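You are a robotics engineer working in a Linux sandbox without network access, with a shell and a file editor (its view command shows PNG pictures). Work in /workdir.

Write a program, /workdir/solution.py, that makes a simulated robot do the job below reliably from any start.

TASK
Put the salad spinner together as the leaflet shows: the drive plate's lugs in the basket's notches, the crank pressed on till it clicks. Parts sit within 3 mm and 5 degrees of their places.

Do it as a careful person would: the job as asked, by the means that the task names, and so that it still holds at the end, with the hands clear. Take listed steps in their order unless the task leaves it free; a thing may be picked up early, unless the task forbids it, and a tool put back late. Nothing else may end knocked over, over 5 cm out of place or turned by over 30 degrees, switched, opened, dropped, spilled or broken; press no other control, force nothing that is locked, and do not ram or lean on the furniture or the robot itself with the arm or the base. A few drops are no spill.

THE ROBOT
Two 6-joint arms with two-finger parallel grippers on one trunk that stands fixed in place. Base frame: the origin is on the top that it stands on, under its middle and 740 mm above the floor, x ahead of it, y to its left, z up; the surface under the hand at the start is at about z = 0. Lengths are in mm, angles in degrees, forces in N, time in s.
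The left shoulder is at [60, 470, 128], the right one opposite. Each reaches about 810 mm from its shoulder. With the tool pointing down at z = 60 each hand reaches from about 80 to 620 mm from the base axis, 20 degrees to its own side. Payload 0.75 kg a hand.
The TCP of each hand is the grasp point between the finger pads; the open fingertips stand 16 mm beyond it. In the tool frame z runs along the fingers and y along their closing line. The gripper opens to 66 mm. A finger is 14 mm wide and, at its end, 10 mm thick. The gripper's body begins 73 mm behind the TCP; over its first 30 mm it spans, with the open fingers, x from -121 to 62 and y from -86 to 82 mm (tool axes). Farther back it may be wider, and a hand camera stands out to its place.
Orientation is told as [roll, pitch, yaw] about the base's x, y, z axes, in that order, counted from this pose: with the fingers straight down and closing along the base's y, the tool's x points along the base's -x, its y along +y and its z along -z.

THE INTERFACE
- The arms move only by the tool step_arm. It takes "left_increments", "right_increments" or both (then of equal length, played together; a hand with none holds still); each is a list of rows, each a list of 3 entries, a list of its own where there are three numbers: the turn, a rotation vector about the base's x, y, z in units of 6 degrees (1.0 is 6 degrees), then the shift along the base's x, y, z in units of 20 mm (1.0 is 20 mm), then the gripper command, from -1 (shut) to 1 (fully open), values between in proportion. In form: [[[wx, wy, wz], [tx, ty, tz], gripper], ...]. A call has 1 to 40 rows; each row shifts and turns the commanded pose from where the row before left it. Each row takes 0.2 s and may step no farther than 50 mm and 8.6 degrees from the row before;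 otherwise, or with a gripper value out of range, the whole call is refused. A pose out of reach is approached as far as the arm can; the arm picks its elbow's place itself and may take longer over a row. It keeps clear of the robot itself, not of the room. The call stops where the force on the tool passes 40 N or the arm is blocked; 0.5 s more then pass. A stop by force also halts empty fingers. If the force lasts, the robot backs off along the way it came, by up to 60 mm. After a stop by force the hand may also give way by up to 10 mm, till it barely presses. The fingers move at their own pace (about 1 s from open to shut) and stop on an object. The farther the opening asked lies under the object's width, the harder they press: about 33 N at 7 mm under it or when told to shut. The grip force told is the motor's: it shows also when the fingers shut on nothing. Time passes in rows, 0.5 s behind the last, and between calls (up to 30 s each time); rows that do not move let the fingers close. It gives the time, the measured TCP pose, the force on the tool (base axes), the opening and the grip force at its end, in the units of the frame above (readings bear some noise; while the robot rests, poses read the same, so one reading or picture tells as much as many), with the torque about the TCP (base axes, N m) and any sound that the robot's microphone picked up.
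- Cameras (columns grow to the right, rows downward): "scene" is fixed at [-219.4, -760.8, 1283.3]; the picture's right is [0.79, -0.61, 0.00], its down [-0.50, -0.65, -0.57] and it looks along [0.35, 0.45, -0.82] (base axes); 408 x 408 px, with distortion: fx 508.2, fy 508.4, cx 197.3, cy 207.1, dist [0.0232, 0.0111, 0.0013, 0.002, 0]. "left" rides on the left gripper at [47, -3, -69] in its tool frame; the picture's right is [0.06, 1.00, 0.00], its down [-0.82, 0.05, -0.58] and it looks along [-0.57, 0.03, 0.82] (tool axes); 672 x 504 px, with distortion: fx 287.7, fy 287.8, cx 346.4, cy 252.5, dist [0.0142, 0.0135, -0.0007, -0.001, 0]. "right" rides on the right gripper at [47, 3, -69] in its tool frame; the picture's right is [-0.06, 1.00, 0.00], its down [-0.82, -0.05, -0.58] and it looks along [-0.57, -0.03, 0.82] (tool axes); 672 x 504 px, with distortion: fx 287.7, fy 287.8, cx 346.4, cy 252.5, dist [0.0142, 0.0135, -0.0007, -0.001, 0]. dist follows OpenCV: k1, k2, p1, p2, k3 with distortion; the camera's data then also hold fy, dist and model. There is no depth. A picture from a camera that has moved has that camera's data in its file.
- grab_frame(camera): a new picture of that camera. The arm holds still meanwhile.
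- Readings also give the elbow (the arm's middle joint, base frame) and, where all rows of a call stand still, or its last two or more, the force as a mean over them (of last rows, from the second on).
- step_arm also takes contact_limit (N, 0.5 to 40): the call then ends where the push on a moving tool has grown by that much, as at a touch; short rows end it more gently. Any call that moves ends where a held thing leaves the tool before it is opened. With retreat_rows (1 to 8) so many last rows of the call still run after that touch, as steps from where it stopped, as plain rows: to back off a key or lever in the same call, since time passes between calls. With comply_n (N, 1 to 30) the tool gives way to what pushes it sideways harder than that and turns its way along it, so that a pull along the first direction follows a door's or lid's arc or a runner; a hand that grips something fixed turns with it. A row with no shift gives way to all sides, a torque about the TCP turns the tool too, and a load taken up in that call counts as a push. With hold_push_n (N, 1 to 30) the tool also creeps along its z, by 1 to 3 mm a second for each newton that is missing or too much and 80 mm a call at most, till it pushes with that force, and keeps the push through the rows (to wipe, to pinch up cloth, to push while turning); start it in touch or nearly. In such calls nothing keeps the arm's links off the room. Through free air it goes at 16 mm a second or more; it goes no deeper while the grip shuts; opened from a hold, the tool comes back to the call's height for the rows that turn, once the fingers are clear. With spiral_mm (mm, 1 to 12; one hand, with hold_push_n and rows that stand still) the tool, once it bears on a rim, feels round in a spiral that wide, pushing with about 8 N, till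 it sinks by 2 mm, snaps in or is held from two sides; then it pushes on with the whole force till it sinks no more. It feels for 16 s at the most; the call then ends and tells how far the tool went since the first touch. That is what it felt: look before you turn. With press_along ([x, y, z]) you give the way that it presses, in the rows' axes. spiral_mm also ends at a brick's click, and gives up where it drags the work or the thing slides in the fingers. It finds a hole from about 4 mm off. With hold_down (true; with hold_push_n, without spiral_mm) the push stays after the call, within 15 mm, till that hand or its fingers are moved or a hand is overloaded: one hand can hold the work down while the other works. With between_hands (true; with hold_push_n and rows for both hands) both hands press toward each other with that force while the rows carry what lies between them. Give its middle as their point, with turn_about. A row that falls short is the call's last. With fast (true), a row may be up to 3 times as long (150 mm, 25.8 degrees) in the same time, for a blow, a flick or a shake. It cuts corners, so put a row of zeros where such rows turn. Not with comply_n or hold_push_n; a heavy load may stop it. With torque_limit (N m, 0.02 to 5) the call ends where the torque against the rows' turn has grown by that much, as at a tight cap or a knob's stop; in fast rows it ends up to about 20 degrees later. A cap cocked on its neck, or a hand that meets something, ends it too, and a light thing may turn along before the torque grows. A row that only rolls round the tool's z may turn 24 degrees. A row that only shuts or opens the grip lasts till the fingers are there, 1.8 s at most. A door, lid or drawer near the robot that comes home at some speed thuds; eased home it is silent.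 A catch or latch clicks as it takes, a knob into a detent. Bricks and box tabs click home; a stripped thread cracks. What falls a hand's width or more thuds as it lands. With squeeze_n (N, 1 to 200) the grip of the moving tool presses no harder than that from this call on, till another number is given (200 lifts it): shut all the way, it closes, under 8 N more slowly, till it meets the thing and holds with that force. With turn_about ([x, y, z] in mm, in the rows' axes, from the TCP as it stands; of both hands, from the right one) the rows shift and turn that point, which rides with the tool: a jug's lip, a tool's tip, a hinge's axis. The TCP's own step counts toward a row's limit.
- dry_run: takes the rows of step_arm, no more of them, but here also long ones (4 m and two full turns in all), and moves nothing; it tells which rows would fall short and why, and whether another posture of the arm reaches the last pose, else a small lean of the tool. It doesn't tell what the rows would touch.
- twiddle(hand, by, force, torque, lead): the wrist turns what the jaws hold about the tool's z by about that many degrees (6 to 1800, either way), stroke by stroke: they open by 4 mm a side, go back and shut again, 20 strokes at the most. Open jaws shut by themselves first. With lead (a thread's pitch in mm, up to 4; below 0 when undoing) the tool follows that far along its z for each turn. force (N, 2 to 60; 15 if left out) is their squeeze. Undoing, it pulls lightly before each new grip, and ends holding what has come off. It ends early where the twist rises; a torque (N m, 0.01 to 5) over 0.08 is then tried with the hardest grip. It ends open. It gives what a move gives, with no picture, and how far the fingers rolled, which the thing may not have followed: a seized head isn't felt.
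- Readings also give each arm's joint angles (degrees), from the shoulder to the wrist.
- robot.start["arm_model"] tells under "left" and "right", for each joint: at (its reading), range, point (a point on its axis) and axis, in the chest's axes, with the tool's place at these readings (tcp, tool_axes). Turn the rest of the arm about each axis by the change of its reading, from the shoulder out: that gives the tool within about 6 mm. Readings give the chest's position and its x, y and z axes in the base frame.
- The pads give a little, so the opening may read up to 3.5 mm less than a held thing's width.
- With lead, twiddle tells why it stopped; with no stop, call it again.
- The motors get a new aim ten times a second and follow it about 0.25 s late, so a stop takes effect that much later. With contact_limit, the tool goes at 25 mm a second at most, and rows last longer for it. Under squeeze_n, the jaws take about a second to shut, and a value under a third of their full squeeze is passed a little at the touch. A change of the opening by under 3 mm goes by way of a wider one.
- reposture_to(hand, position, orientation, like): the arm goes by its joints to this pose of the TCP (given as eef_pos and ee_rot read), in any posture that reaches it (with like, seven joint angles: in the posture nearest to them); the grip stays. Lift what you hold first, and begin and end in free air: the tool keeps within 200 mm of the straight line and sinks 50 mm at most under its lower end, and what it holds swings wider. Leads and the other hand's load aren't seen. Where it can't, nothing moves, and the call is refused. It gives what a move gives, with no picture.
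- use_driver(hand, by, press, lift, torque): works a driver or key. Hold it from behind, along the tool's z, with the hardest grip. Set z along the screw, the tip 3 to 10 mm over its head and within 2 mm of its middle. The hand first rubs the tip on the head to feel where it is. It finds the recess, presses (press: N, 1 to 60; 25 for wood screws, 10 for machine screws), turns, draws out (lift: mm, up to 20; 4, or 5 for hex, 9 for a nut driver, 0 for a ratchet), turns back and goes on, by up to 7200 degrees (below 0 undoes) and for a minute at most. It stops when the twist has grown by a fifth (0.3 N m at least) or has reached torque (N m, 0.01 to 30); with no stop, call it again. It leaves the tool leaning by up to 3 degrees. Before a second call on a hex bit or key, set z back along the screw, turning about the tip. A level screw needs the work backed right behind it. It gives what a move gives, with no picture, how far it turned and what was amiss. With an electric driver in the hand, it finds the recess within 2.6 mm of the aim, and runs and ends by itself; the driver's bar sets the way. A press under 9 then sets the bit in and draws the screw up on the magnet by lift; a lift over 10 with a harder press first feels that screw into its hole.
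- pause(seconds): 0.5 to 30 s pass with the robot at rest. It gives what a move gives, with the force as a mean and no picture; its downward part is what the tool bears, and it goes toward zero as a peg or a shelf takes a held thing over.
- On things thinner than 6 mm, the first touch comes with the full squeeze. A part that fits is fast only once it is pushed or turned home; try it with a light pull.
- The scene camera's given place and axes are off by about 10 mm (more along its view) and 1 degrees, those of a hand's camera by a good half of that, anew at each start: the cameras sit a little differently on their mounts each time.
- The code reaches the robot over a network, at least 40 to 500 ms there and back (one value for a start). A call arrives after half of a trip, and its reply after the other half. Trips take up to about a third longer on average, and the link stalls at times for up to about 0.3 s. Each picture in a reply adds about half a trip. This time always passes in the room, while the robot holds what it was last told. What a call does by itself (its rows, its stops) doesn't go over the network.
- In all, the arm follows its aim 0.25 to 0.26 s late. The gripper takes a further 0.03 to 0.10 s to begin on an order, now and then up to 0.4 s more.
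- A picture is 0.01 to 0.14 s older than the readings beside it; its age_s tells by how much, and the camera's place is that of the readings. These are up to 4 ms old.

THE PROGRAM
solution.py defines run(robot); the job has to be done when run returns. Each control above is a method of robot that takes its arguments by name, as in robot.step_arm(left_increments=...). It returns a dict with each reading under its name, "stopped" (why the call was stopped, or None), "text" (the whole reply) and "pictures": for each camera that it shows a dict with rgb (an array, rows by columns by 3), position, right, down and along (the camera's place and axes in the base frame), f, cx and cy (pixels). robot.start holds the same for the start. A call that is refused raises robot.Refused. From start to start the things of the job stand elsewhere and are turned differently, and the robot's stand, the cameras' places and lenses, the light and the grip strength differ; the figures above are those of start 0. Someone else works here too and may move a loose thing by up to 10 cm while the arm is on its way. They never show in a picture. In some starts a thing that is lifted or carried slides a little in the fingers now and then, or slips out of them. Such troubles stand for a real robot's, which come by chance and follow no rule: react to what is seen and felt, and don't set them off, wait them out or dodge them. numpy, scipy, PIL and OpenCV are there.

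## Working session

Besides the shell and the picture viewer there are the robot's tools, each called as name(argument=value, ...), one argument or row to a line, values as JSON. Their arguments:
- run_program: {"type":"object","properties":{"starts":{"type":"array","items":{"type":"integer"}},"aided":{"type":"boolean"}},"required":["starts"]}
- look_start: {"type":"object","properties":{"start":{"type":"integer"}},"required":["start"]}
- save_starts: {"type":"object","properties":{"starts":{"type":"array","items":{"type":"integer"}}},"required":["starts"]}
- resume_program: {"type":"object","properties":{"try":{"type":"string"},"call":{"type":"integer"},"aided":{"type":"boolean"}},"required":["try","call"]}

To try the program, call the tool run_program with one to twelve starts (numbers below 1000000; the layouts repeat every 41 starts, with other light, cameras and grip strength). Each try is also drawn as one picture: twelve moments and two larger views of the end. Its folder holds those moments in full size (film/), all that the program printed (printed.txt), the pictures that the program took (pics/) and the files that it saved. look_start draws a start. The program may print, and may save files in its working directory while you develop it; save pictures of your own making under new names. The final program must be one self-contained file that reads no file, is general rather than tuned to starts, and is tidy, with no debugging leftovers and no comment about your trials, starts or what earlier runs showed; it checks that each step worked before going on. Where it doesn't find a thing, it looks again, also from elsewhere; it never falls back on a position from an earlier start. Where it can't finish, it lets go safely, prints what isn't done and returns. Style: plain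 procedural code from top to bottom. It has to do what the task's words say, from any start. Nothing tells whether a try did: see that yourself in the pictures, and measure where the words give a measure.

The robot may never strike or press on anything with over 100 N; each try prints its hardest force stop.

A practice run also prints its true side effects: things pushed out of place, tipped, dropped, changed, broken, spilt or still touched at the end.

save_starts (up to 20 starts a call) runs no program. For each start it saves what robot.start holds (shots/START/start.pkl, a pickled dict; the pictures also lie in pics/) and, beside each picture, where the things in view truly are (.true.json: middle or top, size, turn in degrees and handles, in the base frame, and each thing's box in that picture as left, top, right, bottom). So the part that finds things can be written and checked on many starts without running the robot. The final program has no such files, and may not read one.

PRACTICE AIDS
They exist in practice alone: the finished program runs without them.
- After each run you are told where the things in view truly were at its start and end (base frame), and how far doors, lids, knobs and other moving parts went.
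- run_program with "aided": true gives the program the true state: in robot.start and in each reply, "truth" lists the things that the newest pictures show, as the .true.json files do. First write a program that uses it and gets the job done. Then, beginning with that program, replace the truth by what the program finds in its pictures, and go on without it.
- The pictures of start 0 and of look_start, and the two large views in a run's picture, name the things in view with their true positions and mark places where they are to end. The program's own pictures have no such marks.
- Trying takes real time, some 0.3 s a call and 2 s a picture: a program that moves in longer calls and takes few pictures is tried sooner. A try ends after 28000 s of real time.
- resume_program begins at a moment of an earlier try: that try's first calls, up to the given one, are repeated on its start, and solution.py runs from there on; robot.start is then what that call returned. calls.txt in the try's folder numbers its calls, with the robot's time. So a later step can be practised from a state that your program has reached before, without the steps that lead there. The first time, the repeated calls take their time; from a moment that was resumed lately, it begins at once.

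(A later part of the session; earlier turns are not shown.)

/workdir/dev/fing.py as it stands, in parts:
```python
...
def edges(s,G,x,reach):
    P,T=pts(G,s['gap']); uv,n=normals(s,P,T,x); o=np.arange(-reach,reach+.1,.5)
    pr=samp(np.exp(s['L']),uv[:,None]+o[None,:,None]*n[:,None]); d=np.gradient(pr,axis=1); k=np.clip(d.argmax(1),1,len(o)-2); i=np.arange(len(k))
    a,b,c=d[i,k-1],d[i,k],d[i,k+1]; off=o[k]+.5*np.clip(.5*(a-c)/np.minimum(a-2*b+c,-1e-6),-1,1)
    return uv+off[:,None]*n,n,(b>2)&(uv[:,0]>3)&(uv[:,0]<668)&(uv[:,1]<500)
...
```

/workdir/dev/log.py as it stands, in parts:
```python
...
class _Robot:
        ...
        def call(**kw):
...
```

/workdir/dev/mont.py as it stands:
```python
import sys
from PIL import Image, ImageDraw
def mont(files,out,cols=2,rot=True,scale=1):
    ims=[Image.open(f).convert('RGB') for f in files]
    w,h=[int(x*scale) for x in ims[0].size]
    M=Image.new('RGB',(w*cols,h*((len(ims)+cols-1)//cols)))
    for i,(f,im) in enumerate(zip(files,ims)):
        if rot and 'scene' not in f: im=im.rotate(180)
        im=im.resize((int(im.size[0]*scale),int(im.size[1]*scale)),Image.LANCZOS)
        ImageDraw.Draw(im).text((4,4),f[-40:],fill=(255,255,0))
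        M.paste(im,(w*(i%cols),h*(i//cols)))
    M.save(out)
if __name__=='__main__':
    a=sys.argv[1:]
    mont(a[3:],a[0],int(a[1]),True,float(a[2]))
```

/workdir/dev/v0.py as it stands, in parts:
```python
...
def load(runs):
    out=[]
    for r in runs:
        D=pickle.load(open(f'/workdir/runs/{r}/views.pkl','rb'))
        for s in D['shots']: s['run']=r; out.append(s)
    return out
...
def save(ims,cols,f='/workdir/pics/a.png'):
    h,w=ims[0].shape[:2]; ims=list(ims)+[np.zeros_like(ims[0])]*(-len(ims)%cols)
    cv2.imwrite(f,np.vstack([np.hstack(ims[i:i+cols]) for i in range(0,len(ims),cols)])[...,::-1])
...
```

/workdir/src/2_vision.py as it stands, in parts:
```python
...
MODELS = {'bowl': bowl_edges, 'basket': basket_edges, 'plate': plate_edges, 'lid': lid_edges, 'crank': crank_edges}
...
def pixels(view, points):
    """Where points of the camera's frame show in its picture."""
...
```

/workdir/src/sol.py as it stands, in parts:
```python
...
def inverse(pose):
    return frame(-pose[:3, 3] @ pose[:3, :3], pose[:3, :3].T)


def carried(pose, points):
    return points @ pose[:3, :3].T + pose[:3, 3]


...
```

run_program(
  starts=[0,1,3,5,9,16,21,24],
  aided=true,
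)

```text
start 0: the program ran to its end; ended at 271 s after 188 calls; force stops 0; side effects: none; picture: runs/017_start0/film.png
truly, at the start (base frame, mm): spinner bowl middle [288.0, -39.0, 43.0], turned -89.0 degrees; spinner basket middle [252.0, 243.0, 52.0], turned -60.0 degrees; drive plate middle [282.0, -231.0, 31.0], turned -99.0 degrees; spinner lid middle [319.0, -464.0, 29.0], turned -46.0 degrees; spinner crank middle [268.0, 441.0, 19.0], turned -118.0 degrees; cream cutting board middle [321.0, 223.0, 4.0], turned -92.0 degrees; blue cutting board middle [294.0, -341.0, 4.0], turned -89.0 degrees; salad spinner leaflet middle [597.0, -97.0, 133.0], turned -90.0 degrees
truly, at the end (base frame, mm): spinner bowl middle [288.0, -39.0, 43.0], turned -89.0 degrees; spinner basket middle [288.0, -39.0, 51.0], turned -57.0 degrees; spinner lid middle [289.0, -38.0, 99.0], turned -42.0 degrees; spinner crank middle [310.0, -57.0, 140.0], turned -130.0 degrees; blue cutting board middle [294.0, -341.0, 4.0], turned -89.0 degrees; cream cutting board middle [321.0, 223.0, 4.0], turned -92.0 degrees; grater housing middle [370.0, -660.0, 76.0], turned -90.0 degrees; grater crank middle [256.0, -645.0, 12.0], turned 162.0 degrees
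The basket is in place.
The plate is in place.
The lid is in place.
The crank is in place.

start 1: the program ran to its end; ended at 311 s after 233 calls; force stops 0; side effects: none; picture: runs/017_start1/film.png
truly, at the start (base frame, mm): spinner bowl middle [274.0, 22.0, 43.0], turned -92.0 degrees; spinner basket middle [152.0, 258.0, 52.0], turned -9.0 degrees; drive plate middle [239.0, -195.0, 31.0], turned -102.0 degrees; spinner lid middle [300.0, -433.0, 28.0], turned -18.0 degrees; spinner crank middle [231.0, 440.0, 27.0], turned -129.0 degrees; cream cutting board middle [242.0, 293.0, 4.0], turned -92.0 degrees; salad spinner leaflet middle [513.0, -16.0, 133.0], turned -84.0 degrees; blue cutting board middle [246.0, -305.0, 4.0], turned -92.0 degrees
truly, at the end (base frame, mm): spinner bowl middle [274.0, 22.0, 43.0], turned -91.0 degrees; spinner basket middle [274.0, 22.0, 51.0], turned 3.0 degrees; spinner lid middle [273.0, 21.0, 99.0], turned -13.0 degrees; spinner crank middle [292.0, 2.0, 140.0], turned -135.0 degrees; cream cutting board middle [242.0, 293.0, 4.0], turned -92.0 degrees; blue cutting board middle [246.0, -305.0, 4.0], turned -92.0 degrees; grater housing middle [320.0, -610.0, 76.0], turned -90.0 degrees; grater crank middle [206.0, -595.0, 12.0], turned 162.0 degrees
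The basket has left the fingers.
The basket is in place.
The plate is in place.
The lid is in place.
The crank is in place.

start 3: the program ran to its end; ended at 285 s after 188 calls; force stops 0; side effects: none; picture: runs/017_start3/film.png
truly, at the start (base frame, mm): spinner bowl middle [279.0, 7.0, 43.0], turned -92.0 degrees; spinner basket middle [276.0, 216.0, 52.0], turned -67.0 degrees; drive plate middle [202.0, -191.0, 31.0], turned 5.0 degrees; spinner lid middle [346.0, -425.0, 29.0], turned 119.0 degrees; spinner crank middle [270.0, 391.0, 27.0], turned 53.0 degrees; cream cutting board middle [268.0, 289.0, 4.0], turned -87.0 degrees; blue cutting board middle [298.0, -293.0, 4.0], turned -88.0 degrees; salad spinner leaflet middle [564.0, 52.0, 133.0], turned -78.0 degrees
truly, at the end (base frame, mm): spinner bowl middle [279.0, 7.0, 43.0], turned -92.0 degrees; spinner basket middle [279.0, 7.0, 51.0], turned -71.0 degrees; spinner lid middle [280.0, 8.0, 99.0], turned 127.0 degrees; spinner crank middle [259.0, 27.0, 140.0], turned 46.0 degrees; blue cutting board middle [298.0, -293.0, 4.0], turned -88.0 degrees; cream cutting board middle [268.0, 289.0, 4.0], turned -87.0 degrees; grater housing middle [370.0, -610.0, 76.0], turned -90.0 degrees; grater crank middle [256.0, -595.0, 12.0], turned 162.0 degrees
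The basket is in place.
The plate is in place.
The lid is in place.
The crank is in place.

start 5: the program ran to its end; ended at 606 s after 314 calls; force stops 0; side effects: none; picture: runs/017_start5/film.png
truly, at the start (base frame, mm): spinner bowl middle [298.0, 110.0, 43.0], turned -83.0 degrees; spinner basket middle [323.0, 314.0, 52.0], turned 176.0 degrees; drive plate middle [211.0, -98.0, 31.0], turned 0.0 degrees; spinner lid middle [230.0, -320.0, 28.0], turned 157.0 degrees; spinner crank middle [279.0, 526.0, 27.0], turned -107.0 degrees; blue cutting board middle [310.0, -195.0, 4.0], turned -90.0 degrees; cream cutting board middle [304.0, 393.0, 4.0], turned -88.0 degrees; salad spinner leaflet middle [560.0, 168.0, 133.0], turned -84.0 degrees
truly, at the end (base frame, mm): spinner bowl middle [298.0, 110.0, 43.0], turned -83.0 degrees; spinner basket middle [299.0, 112.0, 52.0], turned -176.0 degrees; spinner lid middle [299.0, 116.0, 103.0], turned 147.0 degrees; spinner crank middle [325.0, 112.0, 144.0], turned -100.0 degrees; grater housing middle [370.0, -510.0, 76.0], turned -90.0 degrees; cream cutting board middle [304.0, 393.0, 4.0], turned -88.0 degrees; grater crank middle [256.0, -495.0, 12.0], turned 162.0 degrees; blue cutting board middle [310.0, -195.0, 4.0], turned -90.0 degrees; salad spinner leaflet middle [560.0, 168.0, 133.0], turned -84.0 degrees; cheese grater leaflet middle [594.0, -640.0, 133.0], turned -90.0 degrees; cheddar cube middle [360.0, -755.0, 24.0], turned -82.0 degrees; small cheese slab middle [360.0, -755.0, 3.0], turned -90.0 degrees
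The basket is in place.
The plate is in place.
The lid is in place.
Not done: crank

start 9: the program ran to its end; ended at 284 s after 187 calls; force stops 0; side effects: none; picture: runs/017_start9/film.png
truly, at the start (base frame, mm): spinner bowl middle [333.0, 39.0, 43.0], turned -86.0 degrees; spinner basket middle [200.0, 295.0, 52.0], turned -82.0 degrees; drive plate middle [202.0, -183.0, 31.0], turned -79.0 degrees; spinner lid middle [395.0, -391.0, 29.0], turned 177.0 degrees; spinner crank middle [401.0, 374.0, 27.0], turned -150.0 degrees; blue cutting board middle [310.0, -295.0, 4.0], turned -90.0 degrees; cream cutting board middle [299.0, 324.0, 4.0], turned -99.0 degrees; salad spinner leaflet middle [610.0, 39.0, 133.0], turned -86.0 degrees
truly, at the end (base frame, mm): spinner bowl middle [333.0, 39.0, 43.0], turned -86.0 degrees; spinner basket middle [332.0, 40.0, 51.0], turned -71.0 degrees; spinner lid middle [331.0, 39.0, 99.0], turned -174.0 degrees; spinner crank middle [346.0, 17.0, 140.0], turned -146.0 degrees; cream cutting board middle [299.0, 324.0, 4.0], turned -99.0 degrees; blue cutting board middle [310.0, -295.0, 4.0], turned -90.0 degrees; grater housing middle [370.0, -610.0, 76.0], turned -90.0 degrees; grater crank middle [256.0, -595.0, 12.0], turned 162.0 degrees
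The basket is in place.
The plate is in place.
The lid is in place.
The crank is in place.

start 16: the program ran to its end; ended at 408 s after 244 calls; force stops 0; side effects: none; picture: runs/017_start16/film.png
truly, at the start (base frame, mm): spinner bowl middle [287.0, 6.0, 43.0], turned -91.0 degrees; spinner basket middle [331.0, 224.0, 52.0], turned 10.0 degrees; drive plate middle [280.0, -192.0, 31.0], turned -106.0 degrees; spinner lid middle [298.0, -402.0, 29.0], turned -96.0 degrees; spinner crank middle [275.0, 449.0, 24.0], turned 65.0 degrees; cream cutting board middle [313.0, 283.0, 4.0], turned -85.0 degrees; salad spinner leaflet middle [565.0, 69.0, 133.0], turned -92.0 degrees; blue cutting board middle [279.0, -303.0, 4.0], turned -96.0 degrees
truly, at the end (base frame, mm): spinner bowl middle [288.0, 6.0, 43.0], turned -91.0 degrees; spinner basket middle [288.0, 5.0, 51.0], turned 20.0 degrees; spinner lid middle [288.0, 5.0, 99.0], turned -101.0 degrees; spinner crank middle [263.0, 16.0, 140.0], turned 67.0 degrees; blue cutting board middle [279.0, -303.0, 4.0], turned -96.0 degrees; cream cutting board middle [313.0, 283.0, 4.0], turned -85.0 degrees; grater housing middle [370.0, -610.0, 76.0], turned -90.0 degrees; grater crank middle [256.0, -595.0, 12.0], turned 162.0 degrees
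The basket is in place.
The plate is in place.
The lid is in place.
The crank has left the fingers.
The crank is in place.

start 21: the program ran to its end; ended at 389 s after 241 calls; force stops 1, the hardest at 40 N; side effects: none; picture: runs/017_start21/film.png
truly, at the start (base frame, mm): spinner bowl middle [290.0, 222.0, 43.0], turned -91.0 degrees; spinner basket middle [256.0, 403.0, 52.0], turned -92.0 degrees; drive plate middle [291.0, 23.0, 31.0], turned -97.0 degrees; spinner lid middle [226.0, -225.0, 27.0], turned 66.0 degrees; spinner crank middle [391.0, 419.0, 27.0], turned -47.0 degrees; grater housing middle [370.0, -410.0, 76.0], turned -90.0 degrees; cheese grater leaflet middle [594.0, -540.0, 133.0], turned -90.0 degrees; grater crank middle [256.0, -395.0, 12.0], turned 162.0 degrees; cheddar cube middle [360.0, -655.0, 24.0], turned -82.0 degrees; small cheese slab middle [360.0, -655.0, 3.0], turned -90.0 degrees; cream cutting board middle [310.0, 480.0, 4.0], turned -90.0 degrees; salad spinner leaflet middle [609.0, 233.0, 133.0], turned -101.0 degrees; blue cutting board middle [306.0, -86.0, 4.0], turned -87.0 degrees
truly, at the end (base frame, mm): spinner bowl middle [289.0, 222.0, 43.0], turned -90.0 degrees; spinner basket middle [289.0, 221.0, 51.0], turned -85.0 degrees; spinner lid middle [289.0, 222.0, 99.0], turned 71.0 degrees; spinner crank middle [314.0, 234.0, 140.0], turned -64.0 degrees; grater housing middle [370.0, -410.0, 76.0], turned -90.0 degrees; grater crank middle [256.0, -395.0, 12.0], turned 162.0 degrees; cream cutting board middle [310.0, 480.0, 4.0], turned -90.0 degrees; cheddar cube middle [360.0, -655.0, 24.0], turned -82.0 degrees; cheese grater leaflet middle [594.0, -540.0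, 133.0], turned -90.0 degrees; grating drum middle [250.0, -680.0, 36.0], turned 0.0 degrees; small cheese slab middle [360.0, -655.0, 3.0], turned -90.0 degrees; drum rest middle [250.0, -690.0, 12.0], turned -90.0 degrees; salad spinner leaflet middle [640.0, 223.0, 133.0], turned -106.0 degrees; blue cutting board middle [306.0, -86.0, 4.0], turned -87.0 degrees
The basket is in place.
not seen basket
The plate is in place.
not seen plate
The lid is in place.
The crank has left the fingers.
The crank is in place.

start 24: the program ran to its end; ended at 482 s after 352 calls; force stops 0; side effects: none; picture: runs/017_start24/film.png
truly, at the start (base frame, mm): spinner bowl middle [235.0, 63.0, 43.0], turned -85.0 degrees; spinner basket middle [153.0, 260.0, 51.0], turned -88.0 degrees; drive plate middle [268.0, -139.0, 31.0], turned -103.0 degrees; spinner lid middle [283.0, -383.0, 29.0], turned 72.0 degrees; spinner crank middle [189.0, 402.0, 27.0], turned -168.0 degrees; salad spinner leaflet middle [528.0, 77.0, 133.0], turned -85.0 degrees; blue cutting board middle [273.0, -249.0, 4.0], turned -93.0 degrees; cream cutting board middle [261.0, 331.0, 4.0], turned -88.0 degrees
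truly, at the end (base frame, mm): spinner bowl middle [235.0, 64.0, 43.0], turned -85.0 degrees; spinner basket middle [235.0, 64.0, 51.0], turned -91.0 degrees; drive plate middle [236.0, 63.0, 113.0], turned -91.0 degrees; spinner lid middle [237.0, 64.0, 99.0], turned 80.0 degrees; spinner crank middle [189.0, 402.0, 27.0], turned -168.0 degrees; grater housing middle [320.0, -560.0, 76.0], turned -90.0 degrees; cream cutting board middle [261.0, 331.0, 4.0], turned -88.0 degrees; grater crank middle [206.0, -545.0, 12.0], turned 162.0 degrees; blue cutting board middle [273.0, -249.0, 4.0], turned -93.0 degrees; cheese grater leaflet middle [544.0, -690.0, 133.0], turned -90.0 degrees; salad spinner leaflet middle [528.0, 77.0, 133.0], turned -85.0 degrees
The basket is in place.
The plate is in place.
The lid has left the fingers.
The lid is in place.
Not done: crank
```

```bash
cd /workdir && cat > dev/lg.sh <<'EOF'
#!/bin/bash
# lg.sh run from to : compact log
awk -v a=${2:-0} -v b=${3:-9999} '$1>=a && $1<=b' /workdir/runs/$1/log.txt | grep -v '< withdraw\|< release\|< park\|< place\|< carry\|< survey' | sed -E 's/ +/ /g; s/ [0-9.]+s$//; s/^ ?([0-9]+) [0-9.]+ /\1 /; s/([0-9]\.[0-9])[0-9]{3,}/\1/g' | cut -c1-230
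EOF
chmod +x dev/lg.sh; grep -n 'install\|is_seated' runs/017_start5/log.txt | cut -c1-200; echo; grep -n 'install\|is_seated' runs/017_start24/log.txt | cut -c1-200
```

```text
49: 12   41.0 install basket
117: 60  114.2   is_seated basket (292.9 110.3 7.1 y0.8 t0.2) seat (292.7 109.7 6.9 y0.0 t0.0) TRUE(298 111 7 y-179 t0) below TRUE(298 110 0 y-83 t0)
118: 60  114.2   < is_seated True cpu 0.0
119: 60  114.2 < install True cpu 4.2
120: 60  114.2 install plate
197:117  202.9   is_seated plate (293.5 110.5 90.2 y1.6 t0.4) seat (292.8 110.5 90.1 y1.0 t0.0) TRUE(299 111 90 y2 t0) below TRUE(298 111 7 y-179 t0)
198:117  202.9   < is_seated True cpu 0.0
199:117  202.9 < install True cpu 4.3
200:117  202.9 install lid
266:163  278.5   is_seated lid (291.9 110.0 76.5 y-12.9 t0.2) seat (293.2 111.2 77.4 y1.4 t0.0) TRUE(297 111 78 y145 t0) below TRUE(298 111 90 y1 t0)
267:163  278.5   < is_seated True cpu 0.0
268:163  278.5 < install True cpu 2.5
269:163  278.5 install crank
328:201  342.2   is_seated crank (303.5 108.4 108.2 y-15.9 t19.9) seat (292.0 110.4 120.1 y-12.9 t0.0) TRUE(297 112 121 y-105 t0) below TRUE(297 111 78 y145 t0)
329:201  342.2   < is_seated False cpu 0.0
524:312  599.3 < install False cpu 34.3

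49: 12   51.2 install basket
109: 52  101.7   is_seated basket (237.4 63.9 6.8 y89.2 t0.1) seat (237.5 64.5 7.0 y0.0 t0.0) TRUE(235 63 7 y-91 t0) below TRUE(235 63 0 y-85 t0)
110: 52  101.7   < is_seated True cpu 0.0
111: 52  101.7 < install True cpu 3.4
112: 52  101.7 install plate
165: 85  144.5   is_seated plate (238.4 64.3 90.4 y-0.8 t0.3) seat (237.9 64.0 89.7 y89.4 t0.0) TRUE(236 64 90 y-91 t0) below TRUE(235 64 7 y-91 t0)
166: 85  144.5   < is_seated True cpu 0.0
167: 85  144.5 < install True cpu 2.7
168: 85  144.5 install lid
254:141  223.7   is_seated lid (240.4 63.8 76.6 y14.3 t0.2) seat (239.4 64.2 77.3 y-0.8 t0.0) TRUE(237 64 78 y80 t0) below TRUE(236 63 90 y-91 t0)
255:141  223.7   < is_seated True cpu 0.0
256:141  223.7 < install True cpu 4.3
257:141  223.7 install crank
535:350  472.0 < install False cpu 19.5
```

```bash
cd /workdir && dev/lg.sh 017_start5 163 235
```

```text
163 SEE right lid track 0.91/209 miss [-0.6 1.7 0.5 -0.2 -0.2 -1.1] chi 3 (291.9 110.0 76.5 y-12.9 t0.2) TRUE(297 111 78 y145 t0)
163 is_seated lid (291.9 110.0 76.5 y-12.9 t0.2) seat (293.2 111.2 77.4 y1.4 t0.0) TRUE(297 111 78 y145 t0) below TRUE(298 111 90 y1 t0)
163 < is_seated True cpu 0.0
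163 < install True cpu 2.5
163 install crank
163 plan_carry crank True
163 < plan_carry {'cost': 0.9, 'hand': 'left', 'tilt': 6.0, 'side': 0.0, 'heading': -16.7, 'last_heading': -12.9} cpu 0.3
163 watch right crank
164 . right 14 [245.4 -34.3 273.4] F [ 5. 11. 5.5] gap 65.8 
165 SEE right lid track 0.93/261 miss [ 0.9 1.2 -0.9 -0.1 -0.1 0.4] chi 2 (292.0 110.2 76.5 y-12.9 t0.3) TRUE(297 111 78 y145 t0)
165 < watch True cpu 0.3
165 pick crank
166 . left 1 [266.6 273.9 252.9] F [ 0.3 -0.6 1.3] gap 65.7 
167 . left 17 [244.5 537.6 129.6] F [7.8 2.6 2.8] gap 65.7 
168 SEE left crank track 0.62/81 miss [ 0.7 0. -2.2 -0.9 -1.5 -0.6] chi 1 (248.1 533.7 7.8 y-17.1 t1.0) TRUE(253 534 8 y-107 t0)
169 . left 6 [247.2 536.8 64. ] F [1.5 0.5 6.1] gap 65.7 
170 . left 3 [249.5 537.5 63.8] F [-5.6 -2.4 -1.2] gap 65.7 
171 SEE left crank track 0.63/79 miss [ 0.1 -0.6 -0.4 0.1 0. 0.4] chi 1 (248.2 533.5 7.9 y-17.0 t1.0) TRUE(253 534 8 y-107 t0)
172 . left 1 [250.2 537.9 64.1] F [-4.8 -3.9 -0.9] gap 43.5 
173 . left 5 [251.2 535.6 35.8] F [0.1 0.9 6.4] gap 43.5 
174 . left 3 [252.7 537.5 33.3] F [-8.5 -4.8 0.8] gap 43.5 
175 SEE left crank track 0.60/75 miss [ 0.4 0.2 -0.8 -0.2 -0.1 -0. ] chi 1 (248.3 533.6 7.6 y-17.0 t1.0) TRUE(253 534 8 y-107 t0)
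176 . left 1 [253.7 538.1 34. ] F [-5. -3.8 1. ] gap 22.8 
177 . left 5 [252.9 538.2 61.2] F [ 1.7 -0.1 -9.6] gap 22.8 
178 SEE left crank track 0.68/56 miss [ 0.9 1.2 0.9 0.7 0.7 -0.8] chi 0 (248.1 534.9 35.4 y-17.7 t1.2) TRUE(254 535 35 y-108 t0)
178 < pick True cpu 1.2
178 place crank
178 carry crank -12.8 155.0
179 . left 17 [278. 328.9 178.6] F [ 1.7 -0.6 -7.3] gap 22.8 
180 SEE left crank track 0.54/56 miss [ 0.2 0. -0.2 -0.4 -0. -0.2] chi 0 (271.1 330.7 152.8 y-16.7 t1.0) TRUE(277 331 152 y-107 t1)
181 SEE right lid track 0.92/260 miss [ 0.3 0.6 -1. -0.1 -0. 0.5] chi 2 (292.1 110.2 76.5 y-12.9 t0.3) TRUE(297 111 78 y145 t0)
181 align crank -12.8 35.0 3
182 . left 11 [296.2 107.7 173.9] F [-6. 11.8 -4.6] gap 22.8 
183 . left 3 [298.4 105. 181.5] F [-0.8 0.7 -4.7] gap 22.8 
184 . left 3 [296.8 104.9 179.3] F [ 6.2 -10.2 3.5] gap 22.8 
185 not left crank track 0.40/68 TRUE(297 110 153 y-105 t1)
186 SEE right crank track 0.52/73 miss [ 1.1 2.9 -2.7 2.1 0.7 2.6] chi 3 (291.9 109.6 152.8 y-13.8 t0.8) TRUE(297 111 153 y-105 t1)
186 SEE right lid track 0.87/246 miss [ 0. 0.6 -0.4 -0.1 -0. -0.3] chi 1 (292.2 110.2 76.6 y-12.9 t0.3) TRUE(297 111 78 y145 t0)
186 < align True cpu 0.6
186 align crank -12.8 19.0 1
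187 . left 3 [297.2 106.1 165.5] F [ 6.1 -11.4 3.3] gap 22.8 
188 . left 3 [295.8 106.2 164.3] F [ 8.5 -11.7 2.3] gap 22.8 
189 . left 3 [297.2 107.6 164.4] F [ 7.1 -10.4 1. ] gap 22.8 
190 . left 3 [296.2 107.1 164.4] F [ 5.7 -9.2 0.7] gap 22.8 
191 not left crank track 0.38/57 TRUE(297 112 138 y-105 t1)
192 SEE right crank track 0.55/71 miss [-0.3 -4.3 2.8 -2.3 -2.4 -4. ] chi 5 (292.3 110.7 138.3 y-14.2 t1.0) TRUE(297 112 138 y-105 t1)
192 SEE right lid track 0.87/213 miss [ 0.1 0.5 -0.4 -0.1 -0. 0.1] chi 1 (292.1 110.4 76.7 y-12.9 t0.3) TRUE(297 111 78 y145 t0)
192 < align True cpu 0.6
193 . left 5 [296. 107.2 158.5] F [-0.2 2.2 3. ] gap 22.8 
194 . left 7 [295.6 107.6 147.7] F [ 1.3 -2. 6.1] gap 22.8 
195 . left 5 [296.5 106.6 146.3] F [ 1.7 -4.7 17.3] gap 22.8 HEARD snap 
195 release crank
196 . left 3 [296.4 106.9 146.5] F [ 5.7 -10.4 10.1] gap 22.8 
196 withdraw left 44.0
197 . left 1 [296.5 107.4 146. ] F [ 2.8 -4.3 3. ] gap 44.0 
198 . left 8 [289.1 108.9 235.9] F [ 0.3 0.2 -7.3] gap 44.0 
199 . left 1 [288.8 109.1 238.9] F [ 0.8 1.2 -6.3] gap 65.9 
200 SEE right crank track 0.45/92 miss [ 1.2 5.4 -2.6 1.7 0.3 -0.5] chi 1 (292.6 111.3 120.6 y-14.3 t0.3) TRUE(297 112 121 y-105 t0)
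201 SEE left crank track 0.56/79 miss [ 10.9 -2.9 -12.3 -6.1 -18.6 -1.6] chi 99 (303.5 108.4 108.2 y-15.9 t19.9) TRUE(297 112 121 y-105 t0)
201 is_seated crank (303.5 108.4 108.2 y-15.9 t19.9) seat (292.0 110.4 120.1 y-12.9 t0.0) TRUE(297 112 121 y-105 t0) below TRUE(297 111 78 y145 t0)
201 < is_seated False cpu 0.0
201 plan_carry crank True
201 < plan_carry {'cost': 0.9, 'hand': 'left', 'tilt': 6.0, 'side': 0.0, 'heading': -15.9, 'last_heading': -12.9} cpu 0.3
201 watch right crank
202 . right 5 [249.9 -34. 258.3] F [-3. -7.8 -3.5] gap 65.8 
203 SEE right lid track 0.83/237 miss [ 0.3 1.1 -0.4 -0. 0. -0.3] chi 1 (292.2 110.3 76.6 y-12.9 t0.3) TRUE(297 111 78 y145 t0)
203 < watch True cpu 0.3
203 pick crank
204 . left 1 [288.5 108.8 240.9] F [ 2.8 -4.3 -1.2] gap 65.9 
205 . left 10 [258.6 118.7 219. ] F [ 5.3 -13.3 4.3] gap 65.9 
206 SEE left crank track 0.58/80 miss [ 0.3 -0.7 -1.7 2.1 6.2 0.8] chi 7 (303.9 108.0 106.3 y-15.5 t17.3) TRUE(297 112 121 y-105 t0)
207 . left 6 [290.3 109.7 163.1] F [ 0. -1.2 4.6] gap 65.9 
208 . left 3 [288.4 109.1 160.3] F [-2.9 10.4 -4.9] gap 65.9 
209 SEE left crank track 0.46/72 miss [-10.1 2.3 13.7 4.1 11.7 0.4] chi 71 (293.8 110.3 120.0 y-15.1 t4.9) TRUE(297 112 121 y-105 t0)
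210 . left 1 [288.6 108.8 160.8] F [-4.9 10.5 -3.3] gap 43.7 
211 . left 5 [296.1 106.9 146.6] F [-6. 10.7 -3.8] gap 43.7 
212 not left crank track 0.43/76 TRUE(297 112 121 y-105 t0)
213 . left 1 [296.7 106.6 147. ] F [-1.9 3.4 1.6] gap 22.8 
214 . left 5 [295.7 106.8 164.5] F [ 0.5 -0.7 -9.3] gap 22.8 
215 not left crank track 0.37/59 TRUE(296 113 138 y-105 t1)
215 < pick True cpu 1.3
215 place crank
215 carry crank -12.8 155.1
216 . left 5 [298.2 107. 186.6] F [-2.8 3.7 -8.8] gap 22.8 
217 not left crank track 0.45/57 TRUE(298 113 156 y-104 t5)
218 SEE right lid track 0.11/260 detect 0.86/209 miss [-3. 1.8 38.7 0.8 4.5 6.9] chi 6937 (289.1 112.1 115.3 y-5.9 t4.3) TRUE(296 112 107 y145 t5)
218 align crank -12.8 35.0 3
219 . left 4 [299.6 107.3 222.6] F [-6. 12.9 -9.2] gap 22.8 
220 not left crank track 0.39/58 TRUE(299 113 191 y-102 t5)
221 SEE right crank track 0.52/73 miss [-0.9 0.4 0.9 1.1 2.6 -2.9] chi 1 (292.9 111.6 196.9 y-14.5 t2.7) TRUE(300 113 191 y-102 t5)
221 not right lid track 0.27/225 TRUE(297 112 142 y147 t5)
222 . left 3 [298.4 105.6 215.2] F [ 7.6 -15. 2.5] gap 22.8 
223 . left 3 [297.9 109.4 220.3] F [ 6.5 -11.8 0.7] gap 22.8 
224 not left crank track 0.38/56 TRUE(298 116 191 y-102 t3)
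225 SEE right crank track 0.57/74 miss [ 0.2 1.5 -0. 0.9 0.5 0.1] chi 0 (291.7 115.1 194.3 y-13.8 t1.0) TRUE(298 116 191 y-102 t3)
225 SEE right lid track 0.88/183 miss [ 1. 3.2 33.4 1. -1.9 16. ] chi 5382 (290.2 115.3 148.7 y10.1 t2.5) TRUE(296 115 144 y148 t3)
225 < align True cpu 1.8
225 align crank -12.8 19.0 1
226 . left 4 [300.9 111.4 237.8] F [ 3.5 -7.6 -1.4] gap 22.8 
227 . left 3 [297.3 111.1 235.7] F [ 7.6 -13. 2.1] gap 22.8 
228 not left crank track 0.45/57 TRUE(298 117 207 y-102 t2)
229 SEE right crank track 0.59/73 miss [ 0.7 3.2 -1. 1.7 0.8 1.3] chi 2 (291.6 115.9 209.4 y-12.9 t1.1) TRUE(297 117 207 y-102 t2)
229 SEE right lid track 0.82/168 miss [ 0.7 0.1 15.1 0.3 -0.6 21. ] chi 1176 (290.9 115.4 163.8 y31.1 t1.9) TRUE(297 115 160 y148 t2)
230 . left 4 [298.2 109.5 252.6] F [-1. -0.6 -8.9] gap 22.8 
231 . left 3 [297.6 111.3 252.1] F [ 7.8 -14. 3.8] gap 22.8 
232 SEE left crank track 0.50/56 miss [-0.8 -0.6 0.7 -2. 0.8 1.3] chi 2 (292.0 115.1 225.9 y-12.3 t1.4) TRUE(298 117 224 y-102 t2)
233 SEE right crank track 0.67/73 miss [ 0.8 2.5 -0.4 2. -0.1 -0.3] chi 1 (291.9 115.2 226.0 y-12.2 t1.1) TRUE(298 117 224 y-102 t2)
233 SEE right lid track 0.71/183 miss [ 1.6 0.3 15.9 -0.1 -0.3 24. ] chi 1372 (292.5 115.7 179.7 y55.2 t1.7) TRUE(297 115 177 y147 t2)
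234 . left 4 [298.2 112.5 273.1] F [ -7.4 12.3 -11.6] gap 22.8 
235 . left 3 [298.6 112.2 268.4] F [ 0.4 -3. 3.6] gap 22.8 
```

```bash
cd /workdir && dev/lg.sh 017_start24 141 175
```

```text
141 SEE right lid track 0.91/204 miss [ 0.1 2.2 0.8 0. -0. -5.6] chi 3 (240.4 63.8 76.6 y14.3 t0.2) TRUE(237 64 78 y80 t0)
141 is_seated lid (240.4 63.8 76.6 y14.3 t0.2) seat (239.4 64.2 77.3 y-0.8 t0.0) TRUE(237 64 78 y80 t0) below TRUE(236 63 90 y-91 t0)
141 < is_seated True cpu 0.0
141 < install True cpu 4.3
141 install crank
141 locate crank
142 . left 10 [285.7 204.5 304. ] F [-8.3 7.7 -9.7] gap 66.0 
143 not left crank detect 0.43/75 TRUE(183 429 8 y-168 t0)
144 . left 8 [287.7 283.9 280.8] F [ 8.6 -8.6 5.5] gap 66.0 
145 not left crank detect 0.45/86 TRUE(183 429 8 y-168 t0)
146 . right 16 [ 249.8 -213.6 254.3] F [ 6.4 11.2 5.1] gap 65.6 
147 not right crank detect 0.62/64 TRUE(183 429 8 y-168 t0)
148 . left 12 [262.1 453.7 251.8] F [ 9.6 -1.5 5.2] gap 66.0 
149 not left crank detect 0.57/87 TRUE(183 429 8 y-168 t0)
150 . right 28 [ 258.3 -452.8 251.2] F [8.3 2.1 5. ] gap 65.6 
151 not right crank detect 0.51/56 TRUE(183 429 8 y-168 t0)
152 . left 21 [269.7 35.1 242.5] F [ -8.9 20.7 -11.3] gap 66.0 
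153 not left crank detect 0.37/51 TRUE(183 429 8 y-168 t0)
153 park left
154 . left 18 [292.7 402.6 274.5] F [ 9.5 -4.9 7.6] gap 66.0 
155 . right 28 [239.4 -24. 189.6] F [ -3.5 -11.6 -3.2] gap 65.6 
156 not right crank detect 0.50/60 TRUE(183 429 8 y-168 t0)
157 . left 15 [207.6 207.8 247.8] F [-5.9 9.8 -6.2] gap 66.0 
158 SEE left crank detect 0.79/60 (186.0 431.3 7.2 y-77.5 t0.4) TRUE(183 429 8 y-168 t0)
158 < locate True cpu 8.3
158 plan_carry crank True
158 < plan_carry {'cost': 2.7, 'hand': 'left', 'tilt': -10.0, 'side': 0.0, 'heading': -77.5, 'last_heading': 284.3} cpu 0.3
158 watch right crank
159 . right 18 [ 183.3 -121.5 226.5] F [ 2.9 10.1 3.3] gap 65.6 
160 SEE right lid track 0.92/273 miss [ 0.4 2.5 -1.1 0. 0. 0. ] chi 4 (240.5 64.2 76.6 y14.3 t0.2) TRUE(237 64 78 y80 t0)
160 < watch True cpu 0.3
160 pick crank
161 . left 1 [208.2 206.4 248.6] F [-4.5 6.1 -3.5] gap 66.0 
162 . left 24 [190.9 414.8 132. ] F [ 6.7 -7.2 4.1] gap 66.0 
163 SEE left crank track 0.74/79 miss [-1.2 -0.9 1.2 1.9 0.7 -0.3] chi 2 (185.2 430.3 8.6 y-77.7 t1.0) TRUE(183 429 8 y-168 t0)
164 . left 6 [190.2 418.6 104.4] F [-1. 1.2 6.4] gap 66.0 ['left hand out of reach, approached as far as the arm can']
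165 . left 5 [190.1 418.7 104.1] F [-0.8 1.7 6.7] gap 66.0 ['left hand out of reach, approached as far as the arm can']
166 . left 5 [190. 418.8 103.9] F [-1.9 0.9 6.5] gap 66.0 ['left hand out of reach, approached as far as the arm can']
167 . left 4 [189.9 418.8 103.6] F [-1.3 0.6 5.8] gap 66.0 ['left hand out of reach, approached as far as the arm can']
168 SEE left crank track 0.73/77 miss [-0. -0.3 -0.2 -0. -0.1 -0.1] chi 0 (185.2 430.1 8.7 y-77.7 t1.0) TRUE(183 429 8 y-168 t0)
169 . left 1 [189.6 419. 102.9] F [-4. 0.8 3.9] gap 44.0 
170 . left 9 [189.6 419.1 102.8] F [-2.9 1.2 3.4] gap 44.0 ['left hand out of reach, approached as far as the arm can']
171 . left 9 [189.5 419.1 102.7] F [-3.2 0.7 3.4] gap 44.0 ['left hand out of reach, approached as far as the arm can']
172 . left 9 [189.4 419.2 102.6] F [-3. 0.5 2.9] gap 44.0 ['left hand out of reach, approached as far as the arm can']
173 . left 9 [189.4 419.2 102.5] F [-2.7 2. 3.1] gap 44.0 ['left hand out of reach, approached as far as the arm can']
174 SEE left crank track 0.74/77 miss [-0.2 0.2 0.1 0.1 0.3 -0.1] chi 0 (185.1 430.2 8.7 y-77.7 t1.0) TRUE(183 429 8 y-168 t0)
175 . left 14 [189.4 419.4 102.4] F [-4.2 0.5 3.1] gap 44.0 ['left hand out of reach, approached as far as the arm can']
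```

```bash
cd /workdir && python3 - <<'EOF'
import pickle
calls,fits,mount,tm=pickle.load(open('runs/017_start24/calls.pkl','rb'))
for i in (164,170):
    print(calls[i][2]['text']); print({k:v for k,v in calls[i][2].items() if 'reach' in k})
EOF
ls runs/017_start24/film; python3 dev/mont.py /tmp/a.png 2 0.9 runs/017_start24/pics/168_left.png runs/017_start24/pics/158_left.png runs/017_start5/pics/201_left.png runs/017_start5/pics/200_right.png
```

```text
clock: 283.2
left_eef_pos: [190.2, 418.6, 104.4]
left_ee_rot: [0.0, 11.9, -81.8]
left_wrist_force: [-1.0, 1.2, 6.4]
left_torque: [0.12, 0.28, 0.07]
left_finger_gap: 66.0
left_grip_force: 0.0
left_joint angles: [34.1, -33.1, 0.0, 145.0, -9.1, 76.3, -45.0]
left_elbow: [-35.2, 533.9, 410.6]
left hand out of reach, approached as far as the arm can: row 2 (row 2: the arm would meet the robot's body; short by 6.0 mm and 0.0 degrees)
right_eef_pos: [183.1, -122.6, 226.0]
right_ee_rot: [-2.8, -39.3, 75.8]
right_wrist_force: [1.2, 7.2, 0.8]
right_torque: [-0.1, 0.04, -0.01]
right_finger_gap: 65.6
right_grip_force: 0.1
right_joint angles: [70.0, -21.4, 0.0, 120.7, 1.3, 41.3, -5.5]
right_elbow: [41.6, -523.0, 431.8]
left joints allow a turn about the tool's z of: [130.0, 0.0]
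chest position: [0.0, 0.1, 128.0]
chest axes: [[1.0, 0.0, 0.0], [0.0, 1.0, 0.0], [0.0, 0.0, 1.0]]
{'left hand out of reach, approached as far as the arm can': "row 2 (row 2: the arm would meet the robot's body; short by 6.0 mm and 0.0 degrees)"}
clock: 288.1
left_eef_pos: [189.6, 419.1, 102.8]
left_ee_rot: [-0.2, 12.1, -81.9]
left_wrist_force: [-2.9, 1.2, 3.4]
left_torque: [0.11, -0.02, 0.02]
left_finger_gap: 44.0
left_grip_force: 0.1
left_joint angles: [34.1, -32.8, 0.0, 145.2, -9.1, 76.2, -45.0]
left_elbow: [-32.3, 533.1, 413.9]
left hand out of reach, approached as far as the arm can: row 1 (row 1: the arm would meet the robot's body; short by 11.0 mm and 0.0 degrees)
right_eef_pos: [183.1, -123.0, 226.2]
right_ee_rot: [-2.8, -39.4, 75.8]
right_wrist_force: [0.6, 6.2, 0.1]
right_torque: [-0.09, -0.01, 0.0]
right_finger_gap: 65.6
right_grip_force: 0.1
right_joint angles: [70.0, -21.5, 0.0, 120.8, 1.3, 41.3, -5.5]
right_elbow: [41.6, -523.0, 431.8]
left joints allow a turn about the tool's z of: [130.0, -220.0]
chest position: [0.0, 0.1, 128.0]
chest axes: [[1.0, 0.0, 0.0], [0.0, 1.0, 0.0], [0.0, 0.0, 1.0]]
{'left hand out of reach, approached as far as the arm can': "row 1 (row 1: the arm would meet the robot's body; short by 11.0 mm and 0.0 degrees)"}
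00_0s.png
01_37s.png
02_58s.png
03_83s.png
04_111s.png
05_139s.png
06_166s.png
07_213s.png
08_270s.png
09_334s.png
10_393s.png
11_482s.pngTraceback (most recent call last):
  File "/workdir/dev/mont.py", line 15, in <module>
    mont(a[3:],a[0],int(a[1]),True,float(a[2]))
    ~~~~^^^^^^^^^^^^^^^^^^^^^^^^^^^^^^^^^^^^^^^
  File "/workdir/dev/mont.py", line 4, in mont
    ims=[Image.open(f).convert('RGB') for f in files]
         ~~~~~~~~~~^^^
    fp = builtins.open(filename, "rb")
FileNotFoundError: [Errno 2] No such file or directory: 'runs/017_start24/pics/168_left.png'
```

View /tmp/a.png

```text
The path /tmp/a.png does not exist. Please provide a valid path.
```

```bash
cd /workdir && ls runs/017_start24 runs/017_start24/pics | head -120 | tr '\n' ' '; echo; ls runs/017_start5/pics | tr '\n' ' '; du -sh runs/017_start5
```

```text
runs/017_start24: calls.pkl calls.txt film film.png log.txt pics printed.txt solution.py  runs/017_start24/pics: 000_left.json 000_left.png 000_right.json 000_right.png 000_scene.json 000_scene.png 003_left.json 003_left.png 006_left.json 006_left.png 009_left.json 009_left.png 012_right.json 012_right.png 015_right.json 015_right.png 018_right.json 018_right.png 021_right.json 021_right.png 025_left.json 025_left.png 031_left.json 031_left.png 034_left.json 034_left.png 038_left.json 038_left.png 040_left.json 040_left.png 041_right.json 041_right.png 045_left.json 045_left.png 046_right.json 046_right.png 051_left.json 051_left.png 052_right.json 052_right.png 057_left.json 057_left.png 058_right.json 058_right.png 065_right.json 065_right.png 066_left.json 066_left.png 069_left.json 069_left.png 072_right.json 072_right.png 076_right.json 076_right.png 079_right.json 079_right.png 083_right.json 083_right.png 085_right.json 085_right.png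 086_left.json 086_left.png 089_right.json 089_right.png 090_left.json 090_left.png 095_right.json 095_right.png 096_left.json 096_left.png 103_left.json 103_left.png 104_right.json 104_right.png 107_left.json 107_left.png 110_right.json 110_right.png 114_right.json 114_right.png 118_right.json 118_right.png 127_left.json 127_left.png 129_left.json 129_left.png 132_right.json 132_right.png 135_right.json 135_right.png 139_right.json 139_right.png 142_right.json 142_right.png 145_right.json 145_right.png 146_left.json 146_left.png 148_right.json 148_right.png 149_left.json 149_left.png 154_right.json 154_right.png 155_left.json 155_left.png 166_left.json 166_left.png 168_right.json 
000_left.json 000_left.png 000_right.json 000_right.png 000_scene.json 000_scene.png 003_left.json 003_left.png 005_left.json 005_left.png 008_left.json 008_left.png 012_right.json 012_right.png 014_right.json 014_right.png 017_right.json 017_right.png 020_right.json 020_right.png 024_left.json 024_left.png 027_left.json 027_left.png 031_left.json 031_left.png 035_left.json 035_left.png 037_left.json 037_left.png 038_right.json 038_right.png 041_left.json 041_left.png 042_right.json 042_right.png 044_left.json 044_left.png 045_right.json 045_right.png 052_left.json 052_left.png 053_right.json 053_right.png 059_left.json 059_left.png 060_right.json 060_right.png 066_left.json 066_left.png 067_right.json 067_right.png 075_right.json 075_right.png 076_left.json 076_left.png 079_right.json 079_right.png 082_left.json 082_left.png 085_left.json 085_left.png 092_left.json 092_left.png 098_left.json 098_left.png 100_left.json 100_left.png 101_right.json 101_right.png 106_left.json 106_left.png 107_right.json 107_right.png 113_left.json 113_left.png 114_right.json 114_right.png 120_left.json 120_left.png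 121_right.json 121_right.png 127_left.json 127_left.png 128_right.json 128_right.png 133_left.json 133_left.png 134_right.json 134_right.png 141_right.json 141_right.png 142_left.json 142_left.png 145_left.json 145_left.png 148_right.json 148_right.png 154_right.json 154_right.png 159_right.json 159_right.png 163_right.json 163_right.png 165_right.json 165_right.png 166_left.json 166_left.png 170_right.json 170_right.png 171_left.json 171_left.png 176_right.json 176_right.png 177_left.json 177_left.png 183_right.json 183_right.png 184_left.json 184_left.png 193_left.json 193_left.png 194_right.json 194_right.png 196_right.json 196_right.png 199_left.json 199_left.png 203_left.json 203_left.png 207_left.json 207_left.png 210_left.json 210_left.png 213_left.json 213_left.png 214_right.json 214_right.png 218_left.json 218_left.png 219_right.json 219_right.png 224_left.json 224_left.png 226_right.json 226_right.png 234_right.json 234_right.png 235_left.json 235_left.png 238_right.json 238_right.png 241_left.json 241_left.png 244_left.json 244_left.png 247_left.json 247_left.png 250_left.json 250_left.png 253_left.json 253_left.png 254_right.json 254_right.png 256_left.json 256_left.png 257_right.json 257_right.png 260_left.json 260_left.png 261_right.json 261_right.png 264_left.json 264_left.png 265_right.json 265_right.png 269_left.json 269_left.png 270_right.json 270_right.png 274_left.json 274_left.png 275_right.json 275_right.png 286_right.json 286_right.png 287_left.json 287_left.png 289_left.json 289_left.png 291_left.json 291_left.png 294_right.json 294_right.png 297_left.json 297_left.png 302_left.json 302_left.png 309_right.json 309_right.png 312_left.json 312_left.png 315_left.json 315_left.png 317_right.json 317_right.png 320_left.json 320_left.png 325_left.json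 325_left.png 332_right.json 332_right.png 336_left.json 336_left.png 339_left.json 339_left.png 341_right.json 341_right.png 345_left.json 345_left.png 348_left.json 348_left.png 350_right.json 350_right.png 354_left.json 354_left.png 356_left.json 356_left.png 50M	runs/017_start5
```

```bash
cd /workdir && cat > dev/rl.py <<'EOF'
import sys,glob,pickle,os,importlib
sys.path.insert(0,'/workdir/src')
import numpy as np, cv2
from PIL import Image, ImageDraw
np.set_printoptions(precision=1,suppress=True,linewidth=190)
def load(run):
    d=f'/workdir/runs/{run}'
    calls,fits,mount,tm=pickle.load(open(d+'/calls.pkl','rb'))
    files=sorted([f for f in glob.glob(d+'/pics/*.png') if not os.path.basename(f).startswith('000')],key=lambda f:int(os.path.basename(f).split('_')[0]))
    pics={}; k=0
    for i,(name,kw,rep) in enumerate(calls):
        if name=='grab_frame':
            assert kw['camera'] in files[k],(i,files[k])
            pics[i]=files[k]; k+=1
    return calls,fits,mount,tm,pics
def picture(run_data,i,hand=None):
    calls,fits,mount,tm,pics=run_data
    if i==0:
        f=os.path.dirname(next(iter(pics.values())))+f'/000_{hand}.png'
    else:
        hand=calls[i][1]['camera']; f=pics[i]
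    return hand,dict(calls[i][2]['pictures'][hand],rgb=np.array(Image.open(f).convert('RGB')))
def overlay(S,p,name,pose,half=None,N=420,edges=None,label='',col=(255,0,0)):
    if edges is None: edges=np.vstack(S.MODELS[name](S.inverse(pose)[:3,3]))
    px=S.pixels(p,S.carried(pose,edges[:,:3]))
    c=(px.min(0)+px.max(0))/2
    half=half or max(np.ptp(px,axis=0).max()/2+20,40)
    x0,y0=int(c[0]-half),int(c[1]-half); w=int(2*half)
    im=Image.fromarray(p['rgb']).crop((x0,y0,x0+w,y0+w)).resize((N,N),Image.BICUBIC)
    d=ImageDraw.Draw(im)
    for (x,y) in (px+.5-[x0,y0])*N/w: d.ellipse((x-1,y-1,x+1,y+1),fill=col)
    im=im.rotate(180); ImageDraw.Draw(im).text((3,3),label,fill=(255,255,0))
    return im
def sheet(ims,cols,out):
    w,h=ims[0].size
    M=Image.new('RGB',(w*cols,h*((len(ims)+cols-1)//cols)))
    for i,im in enumerate(ims): M.paste(im,(w*(i%cols),h*(i//cols)))
    M.save(out)
if __name__=='__main__':
    # rl.py out cols run:call[:part] ...
    import sol as S
    ims=[]; cache={}
    for a in sys.argv[3:]:
        a=a.split(':'); D=cache.get(a[0]) or cache.setdefault(a[0],load(a[0])); i=int(a[1])
        h,p=picture(D,i,a[3] if len(a)>3 else None)
        if len(a)>2 and a[2]:
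            f=[f for f in D[1] if f[0]==i and f[2]==a[2] and f[1]==h][-1]
            ims.append(overlay(S,p,a[2],f[4],label=f'{a[0]} {i} {h} {f[5]:.2f}'))
        else:
            im=Image.fromarray(p['rgb']).rotate(180); ImageDraw.Draw(im).text((3,3),f'{a[0]} {i} {h}',fill=(255,255,0)); ims.append(im)
    sheet(ims,int(sys.argv[2]),sys.argv[1])
EOF
python3 dev/rl.py /tmp/a.png 3 017_start5:168:crank 017_start5:178:crank 017_start5:185:crank 017_start5:186:crank 017_start5:200:crank 017_start5:201:crank 016_start2:166:crank 017_start24:149:crank 017_start24:147:crank
```

```text
(no output)
```

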